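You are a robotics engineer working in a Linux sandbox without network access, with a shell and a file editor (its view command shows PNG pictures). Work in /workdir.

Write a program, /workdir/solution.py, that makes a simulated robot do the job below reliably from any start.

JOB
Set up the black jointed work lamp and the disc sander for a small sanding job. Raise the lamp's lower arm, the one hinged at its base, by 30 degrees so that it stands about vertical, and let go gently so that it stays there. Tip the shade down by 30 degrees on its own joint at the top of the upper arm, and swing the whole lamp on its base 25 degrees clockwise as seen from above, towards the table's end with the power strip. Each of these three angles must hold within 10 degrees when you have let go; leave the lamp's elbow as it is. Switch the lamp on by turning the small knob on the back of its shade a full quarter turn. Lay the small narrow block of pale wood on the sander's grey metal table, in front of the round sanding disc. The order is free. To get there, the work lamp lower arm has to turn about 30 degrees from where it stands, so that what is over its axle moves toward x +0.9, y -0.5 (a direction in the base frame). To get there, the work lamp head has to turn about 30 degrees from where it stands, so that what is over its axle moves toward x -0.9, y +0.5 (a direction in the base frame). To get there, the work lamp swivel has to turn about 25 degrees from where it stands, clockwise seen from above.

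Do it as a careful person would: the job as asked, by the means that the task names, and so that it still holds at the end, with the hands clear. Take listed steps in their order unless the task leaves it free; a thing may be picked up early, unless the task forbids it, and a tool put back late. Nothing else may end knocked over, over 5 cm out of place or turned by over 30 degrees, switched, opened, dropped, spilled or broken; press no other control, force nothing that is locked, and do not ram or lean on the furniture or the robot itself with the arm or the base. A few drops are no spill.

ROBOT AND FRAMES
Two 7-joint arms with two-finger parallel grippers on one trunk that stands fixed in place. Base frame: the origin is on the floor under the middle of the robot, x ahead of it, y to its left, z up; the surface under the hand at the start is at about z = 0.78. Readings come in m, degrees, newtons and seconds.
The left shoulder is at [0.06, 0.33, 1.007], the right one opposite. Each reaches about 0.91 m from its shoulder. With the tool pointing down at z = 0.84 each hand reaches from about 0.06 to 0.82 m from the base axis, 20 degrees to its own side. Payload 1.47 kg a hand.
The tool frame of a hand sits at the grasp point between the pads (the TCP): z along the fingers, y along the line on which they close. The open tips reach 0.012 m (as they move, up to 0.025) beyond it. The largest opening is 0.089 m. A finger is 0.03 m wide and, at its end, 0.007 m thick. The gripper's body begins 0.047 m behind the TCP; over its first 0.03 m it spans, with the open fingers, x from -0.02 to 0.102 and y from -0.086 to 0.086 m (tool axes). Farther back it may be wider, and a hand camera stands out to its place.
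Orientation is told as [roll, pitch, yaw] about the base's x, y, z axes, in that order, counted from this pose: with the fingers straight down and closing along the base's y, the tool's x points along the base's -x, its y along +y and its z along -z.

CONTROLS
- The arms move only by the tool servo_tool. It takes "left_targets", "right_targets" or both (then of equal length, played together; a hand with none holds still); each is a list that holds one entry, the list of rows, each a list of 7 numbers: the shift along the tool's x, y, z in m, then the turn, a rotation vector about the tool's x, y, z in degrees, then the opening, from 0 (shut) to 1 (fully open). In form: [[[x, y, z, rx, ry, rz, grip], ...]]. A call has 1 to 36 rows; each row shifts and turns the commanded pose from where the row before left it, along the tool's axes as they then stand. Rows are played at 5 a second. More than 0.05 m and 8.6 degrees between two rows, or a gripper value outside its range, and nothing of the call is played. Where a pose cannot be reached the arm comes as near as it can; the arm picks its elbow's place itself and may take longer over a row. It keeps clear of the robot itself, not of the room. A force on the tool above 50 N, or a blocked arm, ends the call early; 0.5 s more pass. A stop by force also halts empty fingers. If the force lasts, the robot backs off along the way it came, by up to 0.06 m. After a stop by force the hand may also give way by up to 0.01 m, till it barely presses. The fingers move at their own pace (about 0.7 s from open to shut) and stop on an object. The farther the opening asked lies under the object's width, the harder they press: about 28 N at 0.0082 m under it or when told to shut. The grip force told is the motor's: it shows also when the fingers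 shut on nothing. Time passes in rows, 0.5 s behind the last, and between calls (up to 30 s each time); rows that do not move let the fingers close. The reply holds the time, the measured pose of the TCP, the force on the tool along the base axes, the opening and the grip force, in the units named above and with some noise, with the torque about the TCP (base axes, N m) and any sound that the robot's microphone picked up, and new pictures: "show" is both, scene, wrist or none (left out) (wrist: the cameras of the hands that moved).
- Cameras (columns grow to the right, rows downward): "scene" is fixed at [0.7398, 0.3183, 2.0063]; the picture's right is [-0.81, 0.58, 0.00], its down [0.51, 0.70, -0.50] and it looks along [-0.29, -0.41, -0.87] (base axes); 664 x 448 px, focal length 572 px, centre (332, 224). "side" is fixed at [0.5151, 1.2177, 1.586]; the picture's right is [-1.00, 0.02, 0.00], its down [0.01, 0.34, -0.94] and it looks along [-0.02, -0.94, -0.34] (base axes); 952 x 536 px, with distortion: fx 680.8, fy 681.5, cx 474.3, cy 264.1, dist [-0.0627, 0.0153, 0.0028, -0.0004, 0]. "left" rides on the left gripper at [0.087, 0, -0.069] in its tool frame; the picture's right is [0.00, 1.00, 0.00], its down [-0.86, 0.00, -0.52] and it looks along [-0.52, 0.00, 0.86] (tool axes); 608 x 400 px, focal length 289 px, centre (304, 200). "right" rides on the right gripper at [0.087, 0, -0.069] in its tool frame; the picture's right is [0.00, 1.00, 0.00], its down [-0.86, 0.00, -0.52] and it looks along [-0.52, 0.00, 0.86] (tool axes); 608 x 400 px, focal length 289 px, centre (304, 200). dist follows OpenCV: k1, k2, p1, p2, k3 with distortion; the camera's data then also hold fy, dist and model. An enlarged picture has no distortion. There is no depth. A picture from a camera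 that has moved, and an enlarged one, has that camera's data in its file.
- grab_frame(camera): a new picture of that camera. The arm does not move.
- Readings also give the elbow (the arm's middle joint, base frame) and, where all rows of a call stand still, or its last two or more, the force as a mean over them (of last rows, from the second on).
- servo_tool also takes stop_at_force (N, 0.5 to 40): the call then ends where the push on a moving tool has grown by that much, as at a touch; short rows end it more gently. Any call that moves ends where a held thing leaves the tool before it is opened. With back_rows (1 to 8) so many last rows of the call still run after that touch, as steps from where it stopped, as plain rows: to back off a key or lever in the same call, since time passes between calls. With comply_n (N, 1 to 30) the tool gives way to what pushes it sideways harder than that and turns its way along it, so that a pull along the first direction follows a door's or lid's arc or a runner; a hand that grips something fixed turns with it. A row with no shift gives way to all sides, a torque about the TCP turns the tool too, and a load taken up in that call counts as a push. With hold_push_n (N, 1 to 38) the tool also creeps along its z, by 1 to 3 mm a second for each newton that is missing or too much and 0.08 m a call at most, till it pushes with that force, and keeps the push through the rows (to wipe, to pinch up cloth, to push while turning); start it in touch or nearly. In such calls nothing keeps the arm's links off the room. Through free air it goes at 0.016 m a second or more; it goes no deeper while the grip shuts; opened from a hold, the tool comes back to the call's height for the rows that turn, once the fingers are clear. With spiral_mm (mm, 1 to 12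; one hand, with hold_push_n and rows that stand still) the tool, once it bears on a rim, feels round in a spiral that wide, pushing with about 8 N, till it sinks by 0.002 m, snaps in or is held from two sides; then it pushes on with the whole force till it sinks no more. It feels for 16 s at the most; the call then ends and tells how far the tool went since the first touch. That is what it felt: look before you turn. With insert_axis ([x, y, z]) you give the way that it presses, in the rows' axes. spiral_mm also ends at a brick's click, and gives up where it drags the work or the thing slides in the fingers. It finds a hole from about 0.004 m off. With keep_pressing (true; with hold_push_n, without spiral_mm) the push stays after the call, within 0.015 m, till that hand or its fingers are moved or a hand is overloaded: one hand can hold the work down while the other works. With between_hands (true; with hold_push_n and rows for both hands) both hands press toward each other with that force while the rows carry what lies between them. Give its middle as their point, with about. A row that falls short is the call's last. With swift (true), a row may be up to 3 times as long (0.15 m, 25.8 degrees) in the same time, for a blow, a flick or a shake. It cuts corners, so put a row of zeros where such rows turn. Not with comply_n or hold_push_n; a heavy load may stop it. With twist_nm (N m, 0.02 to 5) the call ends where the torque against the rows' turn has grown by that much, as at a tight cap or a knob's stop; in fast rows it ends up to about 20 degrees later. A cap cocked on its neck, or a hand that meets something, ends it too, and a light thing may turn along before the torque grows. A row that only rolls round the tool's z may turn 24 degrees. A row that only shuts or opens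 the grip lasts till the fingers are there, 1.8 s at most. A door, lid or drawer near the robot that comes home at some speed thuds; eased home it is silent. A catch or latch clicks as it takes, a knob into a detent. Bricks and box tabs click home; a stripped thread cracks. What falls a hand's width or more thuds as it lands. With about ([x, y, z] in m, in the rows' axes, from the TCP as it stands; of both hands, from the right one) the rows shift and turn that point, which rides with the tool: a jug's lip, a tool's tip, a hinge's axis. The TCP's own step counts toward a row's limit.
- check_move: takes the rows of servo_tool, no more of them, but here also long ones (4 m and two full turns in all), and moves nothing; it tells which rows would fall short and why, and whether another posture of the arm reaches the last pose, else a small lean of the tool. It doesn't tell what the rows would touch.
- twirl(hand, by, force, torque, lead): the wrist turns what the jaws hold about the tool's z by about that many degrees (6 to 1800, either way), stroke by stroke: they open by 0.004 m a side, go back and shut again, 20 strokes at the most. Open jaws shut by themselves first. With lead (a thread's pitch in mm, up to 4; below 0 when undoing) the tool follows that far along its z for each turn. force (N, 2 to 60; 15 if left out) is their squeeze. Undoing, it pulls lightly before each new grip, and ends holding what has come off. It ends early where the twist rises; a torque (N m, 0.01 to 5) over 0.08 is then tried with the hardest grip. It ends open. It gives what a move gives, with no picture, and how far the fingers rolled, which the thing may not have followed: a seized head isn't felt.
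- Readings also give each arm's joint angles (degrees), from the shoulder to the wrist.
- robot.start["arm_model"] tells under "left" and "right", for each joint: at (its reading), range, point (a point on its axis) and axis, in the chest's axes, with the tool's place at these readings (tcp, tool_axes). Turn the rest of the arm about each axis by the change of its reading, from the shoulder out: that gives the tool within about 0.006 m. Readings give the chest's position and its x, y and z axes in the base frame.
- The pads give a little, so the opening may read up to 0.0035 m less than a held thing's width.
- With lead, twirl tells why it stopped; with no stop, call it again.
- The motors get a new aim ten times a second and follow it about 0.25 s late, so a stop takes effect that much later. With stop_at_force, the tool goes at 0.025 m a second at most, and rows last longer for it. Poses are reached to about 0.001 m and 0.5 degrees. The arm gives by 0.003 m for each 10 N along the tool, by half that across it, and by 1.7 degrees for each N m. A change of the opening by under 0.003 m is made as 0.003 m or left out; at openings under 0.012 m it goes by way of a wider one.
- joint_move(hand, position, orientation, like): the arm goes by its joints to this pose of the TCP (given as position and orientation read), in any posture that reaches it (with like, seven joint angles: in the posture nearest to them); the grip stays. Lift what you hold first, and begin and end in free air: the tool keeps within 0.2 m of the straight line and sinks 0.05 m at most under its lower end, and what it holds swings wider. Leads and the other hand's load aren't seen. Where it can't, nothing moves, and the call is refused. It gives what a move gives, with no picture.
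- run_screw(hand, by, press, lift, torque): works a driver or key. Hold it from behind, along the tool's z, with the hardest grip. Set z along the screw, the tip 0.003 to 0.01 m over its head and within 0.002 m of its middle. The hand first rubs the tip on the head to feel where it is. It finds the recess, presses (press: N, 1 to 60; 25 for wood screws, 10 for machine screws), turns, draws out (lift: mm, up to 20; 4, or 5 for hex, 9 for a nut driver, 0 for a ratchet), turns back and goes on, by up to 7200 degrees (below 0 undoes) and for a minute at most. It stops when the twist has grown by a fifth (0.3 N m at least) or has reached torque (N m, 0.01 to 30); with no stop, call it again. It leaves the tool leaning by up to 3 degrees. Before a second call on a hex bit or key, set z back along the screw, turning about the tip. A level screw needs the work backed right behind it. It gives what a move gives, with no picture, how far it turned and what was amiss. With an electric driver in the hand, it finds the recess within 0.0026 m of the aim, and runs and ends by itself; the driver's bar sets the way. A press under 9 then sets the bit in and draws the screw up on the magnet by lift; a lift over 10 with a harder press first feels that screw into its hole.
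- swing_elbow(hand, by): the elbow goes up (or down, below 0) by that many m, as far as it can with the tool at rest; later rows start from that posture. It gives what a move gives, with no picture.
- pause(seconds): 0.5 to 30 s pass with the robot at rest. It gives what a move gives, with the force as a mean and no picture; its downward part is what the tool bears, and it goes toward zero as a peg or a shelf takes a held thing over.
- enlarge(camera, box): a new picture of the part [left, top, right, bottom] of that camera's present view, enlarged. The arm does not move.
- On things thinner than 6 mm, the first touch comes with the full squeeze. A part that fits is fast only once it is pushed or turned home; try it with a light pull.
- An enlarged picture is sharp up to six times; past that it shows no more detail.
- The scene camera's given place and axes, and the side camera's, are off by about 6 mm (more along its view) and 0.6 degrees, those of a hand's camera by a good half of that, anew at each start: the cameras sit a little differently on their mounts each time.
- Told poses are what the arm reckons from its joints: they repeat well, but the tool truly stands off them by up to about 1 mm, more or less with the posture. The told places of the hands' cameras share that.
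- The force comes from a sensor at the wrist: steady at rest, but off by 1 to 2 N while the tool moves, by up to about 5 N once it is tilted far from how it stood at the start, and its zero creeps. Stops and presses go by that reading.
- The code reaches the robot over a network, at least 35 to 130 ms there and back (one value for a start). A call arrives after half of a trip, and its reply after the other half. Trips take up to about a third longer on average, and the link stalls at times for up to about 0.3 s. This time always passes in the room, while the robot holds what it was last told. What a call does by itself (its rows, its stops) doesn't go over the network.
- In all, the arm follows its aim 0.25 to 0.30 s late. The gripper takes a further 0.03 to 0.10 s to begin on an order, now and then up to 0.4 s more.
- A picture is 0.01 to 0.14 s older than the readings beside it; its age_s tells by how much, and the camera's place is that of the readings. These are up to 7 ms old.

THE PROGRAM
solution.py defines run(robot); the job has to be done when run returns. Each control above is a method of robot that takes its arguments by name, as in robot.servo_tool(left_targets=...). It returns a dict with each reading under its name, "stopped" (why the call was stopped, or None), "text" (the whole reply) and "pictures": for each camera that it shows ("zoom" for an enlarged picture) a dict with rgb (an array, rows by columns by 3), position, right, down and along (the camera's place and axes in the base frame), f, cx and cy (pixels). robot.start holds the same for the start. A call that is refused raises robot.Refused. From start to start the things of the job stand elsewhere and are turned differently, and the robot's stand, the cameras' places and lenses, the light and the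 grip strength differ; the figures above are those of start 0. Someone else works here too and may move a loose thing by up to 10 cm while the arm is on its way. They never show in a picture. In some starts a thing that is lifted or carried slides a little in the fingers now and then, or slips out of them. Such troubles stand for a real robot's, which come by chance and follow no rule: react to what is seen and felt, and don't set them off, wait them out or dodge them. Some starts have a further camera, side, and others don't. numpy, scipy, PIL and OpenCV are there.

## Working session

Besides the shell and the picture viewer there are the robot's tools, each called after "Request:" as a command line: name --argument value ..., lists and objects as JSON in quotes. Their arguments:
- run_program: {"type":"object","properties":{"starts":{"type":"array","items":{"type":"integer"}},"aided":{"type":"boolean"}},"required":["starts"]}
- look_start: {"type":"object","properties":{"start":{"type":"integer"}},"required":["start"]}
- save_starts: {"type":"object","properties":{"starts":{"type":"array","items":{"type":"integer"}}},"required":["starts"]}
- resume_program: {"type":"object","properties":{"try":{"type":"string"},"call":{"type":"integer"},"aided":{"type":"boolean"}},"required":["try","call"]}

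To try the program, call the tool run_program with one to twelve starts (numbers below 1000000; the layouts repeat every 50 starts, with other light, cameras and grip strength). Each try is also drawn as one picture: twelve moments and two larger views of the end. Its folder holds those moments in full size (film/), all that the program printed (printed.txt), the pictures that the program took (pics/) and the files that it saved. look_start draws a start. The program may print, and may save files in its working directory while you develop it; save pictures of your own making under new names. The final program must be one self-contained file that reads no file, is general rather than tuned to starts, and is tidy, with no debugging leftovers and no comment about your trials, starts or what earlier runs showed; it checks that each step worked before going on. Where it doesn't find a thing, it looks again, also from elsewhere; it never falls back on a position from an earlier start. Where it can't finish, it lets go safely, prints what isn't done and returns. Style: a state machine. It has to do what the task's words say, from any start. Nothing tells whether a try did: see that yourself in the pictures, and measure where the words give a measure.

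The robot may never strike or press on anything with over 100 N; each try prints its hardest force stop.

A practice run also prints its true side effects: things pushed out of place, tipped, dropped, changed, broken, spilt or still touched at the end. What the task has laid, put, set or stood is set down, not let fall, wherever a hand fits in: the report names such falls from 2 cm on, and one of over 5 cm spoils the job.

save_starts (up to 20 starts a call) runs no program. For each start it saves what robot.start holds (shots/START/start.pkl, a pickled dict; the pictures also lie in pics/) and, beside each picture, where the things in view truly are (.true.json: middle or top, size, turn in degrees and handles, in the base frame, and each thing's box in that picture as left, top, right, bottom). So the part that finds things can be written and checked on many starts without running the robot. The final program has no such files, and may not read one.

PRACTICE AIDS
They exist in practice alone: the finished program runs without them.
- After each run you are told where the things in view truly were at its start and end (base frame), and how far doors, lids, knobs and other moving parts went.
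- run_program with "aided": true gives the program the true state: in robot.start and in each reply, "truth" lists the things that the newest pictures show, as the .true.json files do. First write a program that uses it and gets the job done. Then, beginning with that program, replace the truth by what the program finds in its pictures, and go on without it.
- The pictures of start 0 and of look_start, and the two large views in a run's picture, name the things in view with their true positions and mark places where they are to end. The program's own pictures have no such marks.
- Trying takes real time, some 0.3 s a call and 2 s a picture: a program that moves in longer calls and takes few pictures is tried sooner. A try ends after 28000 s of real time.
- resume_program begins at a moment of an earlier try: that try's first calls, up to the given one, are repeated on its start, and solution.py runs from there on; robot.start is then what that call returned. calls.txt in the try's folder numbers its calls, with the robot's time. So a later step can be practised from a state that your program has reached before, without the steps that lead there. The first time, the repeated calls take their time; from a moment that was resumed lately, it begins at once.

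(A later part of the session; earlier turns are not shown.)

Request:
run_program --starts '[40,41,42,43,44,45,46,47,48,49]' --aided false

```text
start 40: the program ran to its end; ended at 170 s after 103 calls; force stops 0; side effects: none; picture: runs/032_start40/film.png
truly, at the start (base frame, m): work lamp lower arm middle [0.778, -0.176, 0.997], turned to 0.0 degrees (shut -35.0, open 10.0); work lamp head middle [0.471, 0.006, 1.24], turned to 0.0 degrees (shut -40.0, open 40.0); work lamp swivel middle [0.865, -0.24, 0.824], turned to 22.0 degrees (shut -46.0, open 40.0); work lamp switch middle [0.47, 0.072, 1.29], turned to 0.0 degrees (shut 0.0, open 90.0); wood scrap middle [0.379, -0.444, 0.793], turned 69.0 degrees; disc sander table middle [0.434, 0.098, 0.859], turned to 0.0 degrees (shut 0.0, open 22.0); work lamp upper arm middle [0.616, -0.083, 1.224], turned to 0.0 degrees (shut -40.0, open 15.0); disc sander disc middle [0.503, 0.11, 0.913], turned to 0.0 degrees (shut 0.0, open 360.0); power strip switch middle [0.415, 0.478, 0.838], turned to 36.0 degrees (shut 0.0, open 36.0); disc sander plug middle [0.512, 0.471, 0.848], turned -180.0 degrees; belt cleaning block middle [0.4, -0.342, 0.8], turned -180.0 degrees; copper fitting middle [0.53, 0.375, 0.802], turned -170.0 degrees
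truly, at the end (base frame, m): work lamp lower arm middle [0.865, -0.223, 1.028], turned to -28.6 degrees (shut -35.0, open 10.0); work lamp head middle [0.761, -0.07, 1.355], turned to 29.0 degrees (shut -40.0, open 40.0); work lamp swivel middle [0.865, -0.24, 0.824], turned to -4.0 degrees (shut -46.0, open 40.0); work lamp switch middle [0.79, -0.01, 1.404], turned to 89.5 degrees (shut 0.0, open 90.0); wood scrap middle [0.435, 0.099, 0.885], turned -175.0 degrees; disc sander table middle [0.434, 0.098, 0.859], turned to 0.0 degrees (shut 0.0, open 22.0); power strip switch middle [0.415, 0.478, 0.838], turned to 36.0 degrees (shut 0.0, open 36.0); belt cleaning block middle [0.4, -0.342, 0.8], turned -180.0 degrees
truly, parts that move: work lamp lower arm turns from -35 (shut) to 10 (open) degrees: 0 at the start, -28.6 to 0 on the way, -28.6 at the end; work lamp head turns from -40 (shut) to 40 (open) degrees: 0 at the start, 0 to 29 on the way, 29 at the end; work lamp swivel turns from -46 (shut) to 40 (open) degrees: 22 at the start, -4 to 22 on the way, -4 at the end; work lamp switch turns from 0 (shut) to 90 (open) degrees: 0 at the start, 0 to 89.5 on the way, 89.5 at the end; disc sander table turns from 0 (shut) to 22 (open) degrees: 0 at the start, 0 to 0 on the way, 0 at the end; work lamp upper arm turns from -40 (shut) to 15 (open) degrees: 0 at the start, 0 to 0.3 on the way, 0.3 at the end; disc sander disc turns from 0 (shut) to 360 (open) degrees: 0 at the start, 0 to 0 on the way, 0 at the end; power strip switch turns from 0 (shut) to 36 (open) degrees: 36 at the start, 36 to 36 on the way, 36 at the end
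The job is done.

start 41: the program ran to its end; ended at 159 s after 101 calls; force stops 0; side effects: none; picture: runs/032_start41/film.png
truly, at the start (base frame, m): work lamp lower arm middle [0.778, -0.076, 0.997], turned to 0.0 degrees (shut -35.0, open 10.0); work lamp head middle [0.471, 0.106, 1.24], turned to 0.0 degrees (shut -40.0, open 40.0); work lamp swivel middle [0.865, -0.14, 0.824], turned to 22.0 degrees (shut -46.0, open 40.0); work lamp switch middle [0.47, 0.172, 1.29], turned to 0.0 degrees (shut 0.0, open 90.0); wood scrap middle [0.414, -0.428, 0.793], turned -40.0 degrees; disc sander table middle [0.434, 0.198, 0.859], turned to 0.0 degrees (shut 0.0, open 22.0); disc sander disc middle [0.503, 0.21, 0.913], turned to 0.0 degrees (shut 0.0, open 360.0); work lamp upper arm middle [0.616, 0.017, 1.224], turned to 0.0 degrees (shut -40.0, open 15.0)
truly, at the end (base frame, m): work lamp lower arm middle [0.865, -0.123, 1.028], turned to -28.4 degrees (shut -35.0, open 10.0); work lamp head middle [0.761, 0.03, 1.351], turned to 30.8 degrees (shut -40.0, open 40.0); work lamp swivel middle [0.865, -0.14, 0.824], turned to -4.1 degrees (shut -46.0, open 40.0); work lamp switch middle [0.789, 0.092, 1.399], turned to 89.8 degrees (shut 0.0, open 90.0); wood scrap middle [0.437, 0.201, 0.885], turned 3.0 degrees; disc sander table middle [0.434, 0.198, 0.859], turned to 0.0 degrees (shut 0.0, open 22.0); power strip switch middle [0.415, 0.578, 0.838], turned to 36.0 degrees (shut 0.0, open 36.0)
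truly, parts that move: work lamp lower arm turns from -35 (shut) to 10 (open) degrees: 0 at the start, -28.4 to 0 on the way, -28.4 at the end; work lamp head turns from -40 (shut) to 40 (open) degrees: 0 at the start, 0 to 30.8 on the way, 30.8 at the end; work lamp swivel turns from -46 (shut) to 40 (open) degrees: 22 at the start, -4.2 to 22.1 on the way, -4.1 at the end; work lamp switch turns from 0 (shut) to 90 (open) degrees: 0 at the start, 0 to 89.8 on the way, 89.8 at the end; disc sander table turns from 0 (shut) to 22 (open) degrees: 0 at the start, 0 to 0 on the way, 0 at the end; disc sander disc turns from 0 (shut) to 360 (open) degrees: 0 at the start, 0 to 0 on the way, 0 at the end; work lamp upper arm turns from -40 (shut) to 15 (open) degrees: 0 at the start, 0 to 0.4 on the way, 0.4 at the end; disc sander switch turns from 0 (shut) to 36 (open) degrees: -0 at the start, -0 to -0 on the way, -0 at the end
The job is done.

start 42: the program ran to its end; ended at 165 s after 102 calls; force stops 0; side effects: none; picture: runs/032_start42/film.png
truly, at the start (base frame, m): work lamp lower arm middle [0.778, -0.126, 0.997], turned to 0.0 degrees (shut -35.0, open 10.0); work lamp head middle [0.471, 0.056, 1.24], turned to 0.0 degrees (shut -40.0, open 40.0); work lamp swivel middle [0.865, -0.19, 0.824], turned to 22.0 degrees (shut -46.0, open 40.0); work lamp switch middle [0.47, 0.122, 1.29], turned to 0.0 degrees (shut 0.0, open 90.0); wood scrap middle [0.37, -0.24, 0.793], turned -64.0 degrees; disc sander table middle [0.434, 0.148, 0.859], turned to 0.0 degrees (shut 0.0, open 22.0); disc sander disc middle [0.503, 0.16, 0.913], turned to 0.0 degrees (shut 0.0, open 360.0); work lamp upper arm middle [0.616, -0.033, 1.224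], turned to 0.0 degrees (shut -40.0, open 15.0); power strip switch middle [0.415, 0.528, 0.838], turned to 36.0 degrees (shut 0.0, open 36.0)
truly, at the end (base frame, m): work lamp lower arm middle [0.865, -0.174, 1.028], turned to -28.7 degrees (shut -35.0, open 10.0); work lamp head middle [0.765, -0.021, 1.352], turned to 30.5 degrees (shut -40.0, open 40.0); work lamp swivel middle [0.865, -0.19, 0.824], turned to -4.7 degrees (shut -46.0, open 40.0); work lamp switch middle [0.793, 0.04, 1.401], turned to 89.6 degrees (shut 0.0, open 90.0); wood scrap middle [0.432, 0.155, 0.885], turned 4.0 degrees; disc sander table middle [0.434, 0.148, 0.859], turned to 0.0 degrees (shut 0.0, open 22.0); power strip switch middle [0.415, 0.528, 0.838], turned to 36.0 degrees (shut 0.0, open 36.0)
truly, parts that move: work lamp lower arm turns from -35 (shut) to 10 (open) degrees: 0 at the start, -28.7 to 0 on the way, -28.7 at the end; work lamp head turns from -40 (shut) to 40 (open) degrees: 0 at the start, 0 to 30.5 on the way, 30.5 at the end; work lamp swivel turns from -46 (shut) to 40 (open) degrees: 22 at the start, -4.7 to 22 on the way, -4.7 at the end; work lamp switch turns from 0 (shut) to 90 (open) degrees: 0 at the start, 0 to 89.6 on the way, 89.6 at the end; disc sander table turns from 0 (shut) to 22 (open) degrees: 0 at the start, 0 to 0 on the way, 0 at the end; disc sander disc turns from 0 (shut) to 360 (open) degrees: 0 at the start, 0 to 0 on the way, 0 at the end; work lamp upper arm turns from -40 (shut) to 15 (open) degrees: 0 at the start, 0 to 0.3 on the way, 0.3 at the end; power strip switch turns from 0 (shut) to 36 (open) degrees: 36 at the start, 36 to 36 on the way, 36 at the end
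The job is done.

start 43: the program ran to its end; ended at 211 s after 124 calls; force stops 0; side effects: none; picture: runs/032_start43/film.png
truly, at the start (base frame, m): work lamp lower arm middle [0.778, -0.126, 0.997], turned to 0.0 degrees (shut -35.0, open 10.0); work lamp head middle [0.471, 0.056, 1.24], turned to 0.0 degrees (shut -40.0, open 40.0); work lamp swivel middle [0.865, -0.19, 0.824], turned to 22.0 degrees (shut -46.0, open 40.0); work lamp switch middle [0.47, 0.122, 1.29], turned to 0.0 degrees (shut 0.0, open 90.0); wood scrap middle [0.394, -0.279, 0.793], turned 178.0 degrees; disc sander table middle [0.434, 0.148, 0.859], turned to 0.0 degrees (shut 0.0, open 22.0); disc sander disc middle [0.503, 0.16, 0.913], turned to 0.0 degrees (shut 0.0, open 360.0); work lamp upper arm middle [0.616, -0.033, 1.224], turned to 0.0 degrees (shut -40.0, open 15.0); power strip switch middle [0.415, 0.528, 0.838], turned to 36.0 degrees (shut 0.0, open 36.0)
truly, at the end (base frame, m): work lamp lower arm middle [0.865, -0.174, 1.028], turned to -28.8 degrees (shut -35.0, open 10.0); work lamp head middle [0.762, -0.021, 1.357], turned to 28.0 degrees (shut -40.0, open 40.0); work lamp swivel middle [0.865, -0.19, 0.824], turned to -4.2 degrees (shut -46.0, open 40.0); work lamp switch middle [0.792, 0.039, 1.407], turned to 89.4 degrees (shut 0.0, open 90.0); wood scrap middle [0.44, 0.149, 0.886], turned 180.0 degrees; disc sander table middle [0.434, 0.148, 0.859], turned to 0.0 degrees (shut 0.0, open 22.0); power strip switch middle [0.415, 0.528, 0.838], turned to 36.0 degrees (shut 0.0, open 36.0)
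truly, parts that move: work lamp lower arm turns from -35 (shut) to 10 (open) degrees: 0 at the start, -28.8 to 0 on the way, -28.8 at the end; work lamp head turns from -40 (shut) to 40 (open) degrees: 0 at the start, 0 to 28 on the way, 28 at the end; work lamp swivel turns from -46 (shut) to 40 (open) degrees: 22 at the start, -4.2 to 22 on the way, -4.2 at the end; work lamp switch turns from 0 (shut) to 90 (open) degrees: 0 at the start, 0 to 89.4 on the way, 89.4 at the end; disc sander table turns from 0 (shut) to 22 (open) degrees: 0 at the start, 0 to 0 on the way, 0 at the end; disc sander disc turns from 0 (shut) to 360 (open) degrees: 0 at the start, 0 to 0 on the way, 0 at the end; work lamp upper arm turns from -40 (shut) to 15 (open) degrees: 0 at the start, 0 to 0.3 on the way, 0.3 at the end; power strip switch turns from 0 (shut) to 36 (open) degrees: 36 at the start, 36 to 36 on the way, 36 at the end
place_block: stopped in row 17 (right hand): the held thing left the tool; the commanded pose is now the measured one
The job is done.

start 44: the program ran to its end; ended at 207 s after 126 calls; force stops 0; side effects: none; picture: runs/032_start44/film.png
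truly, at the start (base frame, m): work lamp lower arm middle [0.778, -0.126, 0.997], turned to 0.0 degrees (shut -35.0, open 10.0); work lamp head middle [0.471, 0.056, 1.24], turned to 0.0 degrees (shut -40.0, open 40.0); work lamp swivel middle [0.865, -0.19, 0.824], turned to 22.0 degrees (shut -46.0, open 40.0); work lamp switch middle [0.47, 0.122, 1.29], turned to 0.0 degrees (shut 0.0, open 90.0); wood scrap middle [0.49, -0.518, 0.793], turned 115.0 degrees; disc sander table middle [0.434, 0.148, 0.859], turned to 0.0 degrees (shut 0.0, open 22.0); disc sander disc middle [0.503, 0.16, 0.913], turned to 0.0 degrees (shut 0.0, open 360.0); work lamp upper arm middle [0.616, -0.033, 1.224], turned to 0.0 degrees (shut -40.0, open 15.0); belt cleaning block middle [0.4, -0.375, 0.8], turned -180.0 degrees; power strip switch middle [0.415, 0.528, 0.838], turned to 36.0 degrees (shut 0.0, open 36.0)
truly, at the end (base frame, m): work lamp lower arm middle [0.865, -0.174, 1.028], turned to -28.7 degrees (shut -35.0, open 10.0); work lamp head middle [0.765, -0.022, 1.35], turned to 31.9 degrees (shut -40.0, open 40.0); work lamp swivel middle [0.865, -0.19, 0.824], turned to -4.6 degrees (shut -46.0, open 40.0); work lamp switch middle [0.793, 0.04, 1.397], turned to 89.7 degrees (shut 0.0, open 90.0); wood scrap middle [0.434, 0.149, 0.885], turned -5.0 degrees; disc sander table middle [0.434, 0.148, 0.859], turned to 0.0 degrees (shut 0.0, open 22.0); power strip switch middle [0.415, 0.528, 0.838], turned to 36.0 degrees (shut 0.0, open 36.0); belt cleaning block middle [0.4, -0.375, 0.8], turned -180.0 degrees
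truly, parts that move: work lamp lower arm turns from -35 (shut) to 10 (open) degrees: 0 at the start, -28.7 to 0 on the way, -28.7 at the end; work lamp head turns from -40 (shut) to 40 (open) degrees: 0 at the start, 0 to 31.9 on the way, 31.9 at the end; work lamp swivel turns from -46 (shut) to 40 (open) degrees: 22 at the start, -4.6 to 22 on the way, -4.6 at the end; work lamp switch turns from 0 (shut) to 90 (open) degrees: 0 at the start, 0 to 89.7 on the way, 89.7 at the end; disc sander table turns from 0 (shut) to 22 (open) degrees: 0 at the start, 0 to 0 on the way, 0 at the end; disc sander disc turns from 0 (shut) to 360 (open) degrees: 0 at the start, 0 to 0 on the way, 0 at the end; work lamp upper arm turns from -40 (shut) to 15 (open) degrees: 0 at the start, 0 to 0.3 on the way, 0.3 at the end; power strip switch turns from 0 (shut) to 36 (open) degrees: 36 at the start, 36 to 36 on the way, 36 at the end
place_block: stopped in row 16 (right hand): the held thing left the tool; the commanded pose is now the measured one
The job is done.

start 45: the program ran to its end; ended at 178 s after 106 calls; force stops 0; side effects: none; picture: runs/032_start45/film.png
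truly, at the start (base frame, m): work lamp lower arm middle [0.778, -0.326, 0.997], turned to 0.0 degrees (shut -35.0, open 10.0); work lamp head middle [0.471, -0.144, 1.24], turned to 0.0 degrees (shut -40.0, open 40.0); work lamp swivel middle [0.865, -0.39, 0.824], turned to 22.0 degrees (shut -46.0, open 40.0); work lamp switch middle [0.47, -0.078, 1.29], turned to 0.0 degrees (shut 0.0, open 90.0); wood scrap middle [0.501, -0.679, 0.793], turned 93.0 degrees; disc sander table middle [0.434, -0.052, 0.859], turned to 0.0 degrees (shut 0.0, open 22.0); work lamp upper arm middle [0.616, -0.233, 1.224], turned to 0.0 degrees (shut -40.0, open 15.0); power strip switch middle [0.415, 0.328, 0.838], turned to 36.0 degrees (shut 0.0, open 36.0); disc sander plug middle [0.512, 0.321, 0.848], turned -180.0 degrees; disc sander switch middle [0.452, -0.275, 0.83], turned to -0.0 degrees (shut 0.0, open 36.0)
truly, at the end (base frame, m): work lamp lower arm middle [0.866, -0.375, 1.028], turned to -29.3 degrees (shut -35.0, open 10.0); work lamp head middle [0.767, -0.225, 1.356], turned to 29.8 degrees (shut -40.0, open 40.0); work lamp swivel middle [0.865, -0.39, 0.824], turned to -4.7 degrees (shut -46.0, open 40.0); work lamp switch middle [0.796, -0.165, 1.405], turned to 89.6 degrees (shut 0.0, open 90.0); wood scrap middle [0.439, -0.052, 0.885], turned -176.0 degrees; disc sander table middle [0.434, -0.052, 0.859], turned to 0.0 degrees (shut 0.0, open 22.0); disc sander switch middle [0.452, -0.275, 0.83], turned to -0.0 degrees (shut 0.0, open 36.0)
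truly, parts that move: work lamp lower arm turns from -35 (shut) to 10 (open) degrees: 0 at the start, -29.3 to 0.1 on the way, -29.3 at the end; work lamp head turns from -40 (shut) to 40 (open) degrees: 0 at the start, 0 to 29.8 on the way, 29.8 at the end; work lamp swivel turns from -46 (shut) to 40 (open) degrees: 22 at the start, -4.8 to 22.1 on the way, -4.7 at the end; work lamp switch turns from 0 (shut) to 90 (open) degrees: 0 at the start, 0 to 89.6 on the way, 89.6 at the end; disc sander table turns from 0 (shut) to 22 (open) degrees: 0 at the start, 0 to 0 on the way, 0 at the end; work lamp upper arm turns from -40 (shut) to 15 (open) degrees: 0 at the start, 0 to 0.3 on the way, 0.3 at the end; power strip switch turns from 0 (shut) to 36 (open) degrees: 36 at the start, 36 to 36 on the way, 36 at the end; disc sander switch turns from 0 (shut) to 36 (open) degrees: -0 at the start, -0 to -0 on the way, -0 at the end
The job is done.

start 46: the program ran to its end; ended at 174 s after 103 calls; force stops 0; side effects: none; picture: runs/032_start46/film.png
truly, at the start (base frame, m): work lamp lower arm middle [0.778, -0.126, 0.997], turned to 0.0 degrees (shut -35.0, open 10.0); work lamp head middle [0.471, 0.056, 1.24], turned to 0.0 degrees (shut -40.0, open 40.0); work lamp swivel middle [0.865, -0.19, 0.824], turned to 22.0 degrees (shut -46.0, open 40.0); work lamp switch middle [0.47, 0.122, 1.29], turned to 0.0 degrees (shut 0.0, open 90.0); wood scrap middle [0.374, -0.259, 0.793], turned 66.0 degrees; disc sander table middle [0.434, 0.148, 0.859], turned to 0.0 degrees (shut 0.0, open 22.0); disc sander disc middle [0.503, 0.16, 0.913], turned to 0.0 degrees (shut 0.0, open 360.0); work lamp upper arm middle [0.616, -0.033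, 1.224], turned to 0.0 degrees (shut -40.0, open 15.0); power strip switch middle [0.415, 0.528, 0.838], turned to 36.0 degrees (shut 0.0, open 36.0)
truly, at the end (base frame, m): work lamp lower arm middle [0.864, -0.172, 1.028], turned to -28.2 degrees (shut -35.0, open 10.0); work lamp head middle [0.759, -0.017, 1.354], turned to 28.8 degrees (shut -40.0, open 40.0); work lamp swivel middle [0.865, -0.19, 0.824], turned to -4.0 degrees (shut -46.0, open 40.0); work lamp switch middle [0.788, 0.043, 1.403], turned to 89.8 degrees (shut 0.0, open 90.0); wood scrap middle [0.44, 0.143, 0.885], turned -175.0 degrees; disc sander table middle [0.434, 0.148, 0.859], turned to 0.1 degrees (shut 0.0, open 22.0)
truly, parts that move: work lamp lower arm turns from -35 (shut) to 10 (open) degrees: 0 at the start, -28.2 to 0 on the way, -28.2 at the end; work lamp head turns from -40 (shut) to 40 (open) degrees: 0 at the start, 0 to 28.8 on the way, 28.8 at the end; work lamp swivel turns from -46 (shut) to 40 (open) degrees: 22 at the start, -4 to 22 on the way, -4 at the end; work lamp switch turns from 0 (shut) to 90 (open) degrees: 0 at the start, 0 to 89.8 on the way, 89.8 at the end; disc sander table turns from 0 (shut) to 22 (open) degrees: 0 at the start, 0 to 0.1 on the way, 0.1 at the end; disc sander disc turns from 0 (shut) to 360 (open) degrees: 0 at the start, 0 to 0 on the way, 0 at the end; work lamp upper arm turns from -40 (shut) to 15 (open) degrees: 0 at the start, 0 to 0.3 on the way, 0.3 at the end; power strip switch turns from 0 (shut) to 36 (open) degrees: 36 at the start, 36 to 36 on the way, 36 at the end
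The job is done.

start 47: the program ran to its end; ended at 160 s after 101 calls; force stops 0; side effects: none; picture: runs/032_start47/film.png
truly, at the start (base frame, m): work lamp lower arm middle [0.728, -0.076, 0.997], turned to 0.0 degrees (shut -35.0, open 10.0); work lamp head middle [0.421, 0.106, 1.24], turned to 0.0 degrees (shut -40.0, open 40.0); work lamp swivel middle [0.815, -0.14, 0.824], turned to 22.0 degrees (shut -46.0, open 40.0); work lamp switch middle [0.42, 0.172, 1.29], turned to 0.0 degrees (shut 0.0, open 90.0); wood scrap middle [0.456, -0.327, 0.793], turned 106.0 degrees; disc sander table middle [0.384, 0.198, 0.859], turned to 0.0 degrees (shut 0.0, open 22.0); disc sander disc middle [0.453, 0.21, 0.913], turned to 0.0 degrees (shut 0.0, open 360.0); work lamp upper arm middle [0.566, 0.017, 1.224], turned to 0.0 degrees (shut -40.0, open 15.0); belt cleaning block middle [0.35, -0.244, 0.8], turned -180.0 degrees
truly, at the end (base frame, m): work lamp lower arm middle [0.815, -0.123, 1.028], turned to -28.5 degrees (shut -35.0, open 10.0); work lamp head middle [0.712, 0.031, 1.354], turned to 29.0 degrees (shut -40.0, open 40.0); work lamp swivel middle [0.815, -0.14, 0.824], turned to -4.3 degrees (shut -46.0, open 40.0); work lamp switch middle [0.74, 0.091, 1.404], turned to 89.7 degrees (shut 0.0, open 90.0); wood scrap middle [0.383, 0.202, 0.885], turned -175.0 degrees; disc sander table middle [0.384, 0.198, 0.859], turned to 0.0 degrees (shut 0.0, open 22.0); power strip switch middle [0.365, 0.578, 0.838], turned to 36.0 degrees (shut 0.0, open 36.0); belt cleaning block middle [0.35, -0.244, 0.8], turned -180.0 degrees
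truly, parts that move: work lamp lower arm turns from -35 (shut) to 10 (open) degrees: 0 at the start, -28.5 to 0.1 on the way, -28.5 at the end; work lamp head turns from -40 (shut) to 40 (open) degrees: 0 at the start, 0 to 29 on the way, 29 at the end; work lamp swivel turns from -46 (shut) to 40 (open) degrees: 22 at the start, -4.3 to 22 on the way, -4.3 at the end; work lamp switch turns from 0 (shut) to 90 (open) degrees: 0 at the start, 0 to 89.7 on the way, 89.7 at the end; disc sander table turns from 0 (shut) to 22 (open) degrees: 0 at the start, 0 to 0 on the way, 0 at the end; disc sander disc turns from 0 (shut) to 360 (open) degrees: 0 at the start, 0 to 0 on the way, 0 at the end; work lamp upper arm turns from -40 (shut) to 15 (open) degrees: 0 at the start, 0 to 0.3 on the way, 0.3 at the end; disc sander switch turns from 0 (shut) to 36 (open) degrees: -0 at the start, -0 to -0 on the way, -0 at the end
The job is done.

start 48: the program ran to its end; ended at 160 s after 102 calls; force stops 0; side effects: none; picture: runs/032_start48/film.png
truly, at the start (base frame, m): work lamp lower arm middle [0.778, -0.176, 0.997], turned to 0.0 degrees (shut -35.0, open 10.0); work lamp head middle [0.471, 0.006, 1.24], turned to 0.0 degrees (shut -40.0, open 40.0); work lamp swivel middle [0.865, -0.24, 0.824], turned to 22.0 degrees (shut -46.0, open 40.0); work lamp switch middle [0.47, 0.072, 1.29], turned to 0.0 degrees (shut 0.0, open 90.0); wood scrap middle [0.367, -0.527, 0.793], turned 11.0 degrees; disc sander table middle [0.434, 0.098, 0.859], turned to 0.0 degrees (shut 0.0, open 22.0); work lamp upper arm middle [0.616, -0.083, 1.224], turned to 0.0 degrees (shut -40.0, open 15.0); disc sander disc middle [0.503, 0.11, 0.913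], turned to 0.0 degrees (shut 0.0, open 360.0); power strip switch middle [0.415, 0.478, 0.838], turned to 36.0 degrees (shut 0.0, open 36.0); belt cleaning block middle [0.345, -0.3, 0.8], turned -180.0 degrees
truly, at the end (base frame, m): work lamp lower arm middle [0.865, -0.224, 1.028], turned to -28.7 degrees (shut -35.0, open 10.0); work lamp head middle [0.763, -0.072, 1.351], turned to 31.1 degrees (shut -40.0, open 40.0); work lamp swivel middle [0.865, -0.24, 0.824], turned to -4.2 degrees (shut -46.0, open 40.0); work lamp switch middle [0.791, -0.01, 1.399], turned to 89.7 degrees (shut 0.0, open 90.0); wood scrap middle [0.437, 0.096, 0.885], turned -176.0 degrees; disc sander table middle [0.434, 0.098, 0.859], turned to 0.0 degrees (shut 0.0, open 22.0); power strip switch middle [0.415, 0.478, 0.838], turned to 36.0 degrees (shut 0.0, open 36.0); belt cleaning block middle [0.345, -0.3, 0.8], turned -180.0 degrees
truly, parts that move: work lamp lower arm turns from -35 (shut) to 10 (open) degrees: 0 at the start, -28.7 to 0 on the way, -28.7 at the end; work lamp head turns from -40 (shut) to 40 (open) degrees: 0 at the start, 0 to 31.1 on the way, 31.1 at the end; work lamp swivel turns from -46 (shut) to 40 (open) degrees: 22 at the start, -4.2 to 22.1 on the way, -4.2 at the end; work lamp switch turns from 0 (shut) to 90 (open) degrees: 0 at the start, 0 to 89.7 on the way, 89.7 at the end; disc sander table turns from 0 (shut) to 22 (open) degrees: 0 at the start, 0 to 0 on the way, 0 at the end; work lamp upper arm turns from -40 (shut) to 15 (open) degrees: 0 at the start, 0 to 0.3 on the way, 0.3 at the end; disc sander disc turns from 0 (shut) to 360 (open) degrees: 0 at the start, 0 to 0 on the way, 0 at the end; power strip switch turns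 from 0 (shut) to 36 (open) degrees: 36 at the start, 36 to 36 on the way, 36 at the end
The job is done.

start 49: the program ran to its end; ended at 162 s after 100 calls; force stops 0; side effects: none; picture: runs/032_start49/film.png
truly, at the start (base frame, m): work lamp lower arm middle [0.828, -0.076, 0.997], turned to 0.0 degrees (shut -35.0, open 10.0); work lamp head middle [0.521, 0.106, 1.24], turned to 0.0 degrees (shut -40.0, open 40.0); work lamp swivel middle [0.915, -0.14, 0.824], turned to 22.0 degrees (shut -46.0, open 40.0); work lamp switch middle [0.52, 0.172, 1.29], turned to 0.0 degrees (shut 0.0, open 90.0); wood scrap middle [0.447, -0.247, 0.793], turned -130.0 degrees; disc sander table middle [0.484, 0.198, 0.859], turned to 0.0 degrees (shut 0.0, open 22.0); disc sander disc middle [0.553, 0.21, 0.913], turned to 0.0 degrees (shut 0.0, open 360.0)
truly, at the end (base frame, m): work lamp lower arm middle [0.914, -0.123, 1.028], turned to -28.4 degrees (shut -35.0, open 10.0); work lamp head middle [0.808, 0.031, 1.356], turned to 28.0 degrees (shut -40.0, open 40.0); work lamp swivel middle [0.915, -0.14, 0.824], turned to -3.4 degrees (shut -46.0, open 40.0); work lamp switch middle [0.836, 0.091, 1.406], turned to 89.7 degrees (shut 0.0, open 90.0); wood scrap middle [0.483, 0.198, 0.885], turned 5.0 degrees; disc sander table middle [0.484, 0.198, 0.859], turned to 0.0 degrees (shut 0.0, open 22.0)
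truly, parts that move: work lamp lower arm turns from -35 (shut) to 10 (open) degrees: 0 at the start, -28.4 to 0 on the way, -28.4 at the end; work lamp head turns from -40 (shut) to 40 (open) degrees: 0 at the start, 0 to 28 on the way, 28 at the end; work lamp swivel turns from -46 (shut) to 40 (open) degrees: 22 at the start, -3.4 to 22 on the way, -3.4 at the end; work lamp switch turns from 0 (shut) to 90 (open) degrees: 0 at the start, 0 to 89.7 on the way, 89.7 at the end; disc sander table turns from 0 (shut) to 22 (open) degrees: 0 at the start, 0 to 0 on the way, 0 at the end; disc sander disc turns from 0 (shut) to 360 (open) degrees: 0 at the start, 0 to 0 on the way, 0 at the end; work lamp upper arm turns from -40 (shut) to 15 (open) degrees: 0 at the start, 0 to 0.3 on the way, 0.3 at the end; disc sander switch turns from 0 (shut) to 36 (open) degrees: -0 at the start, -0 to -0 on the way, -0 at the end
The job is done.
```

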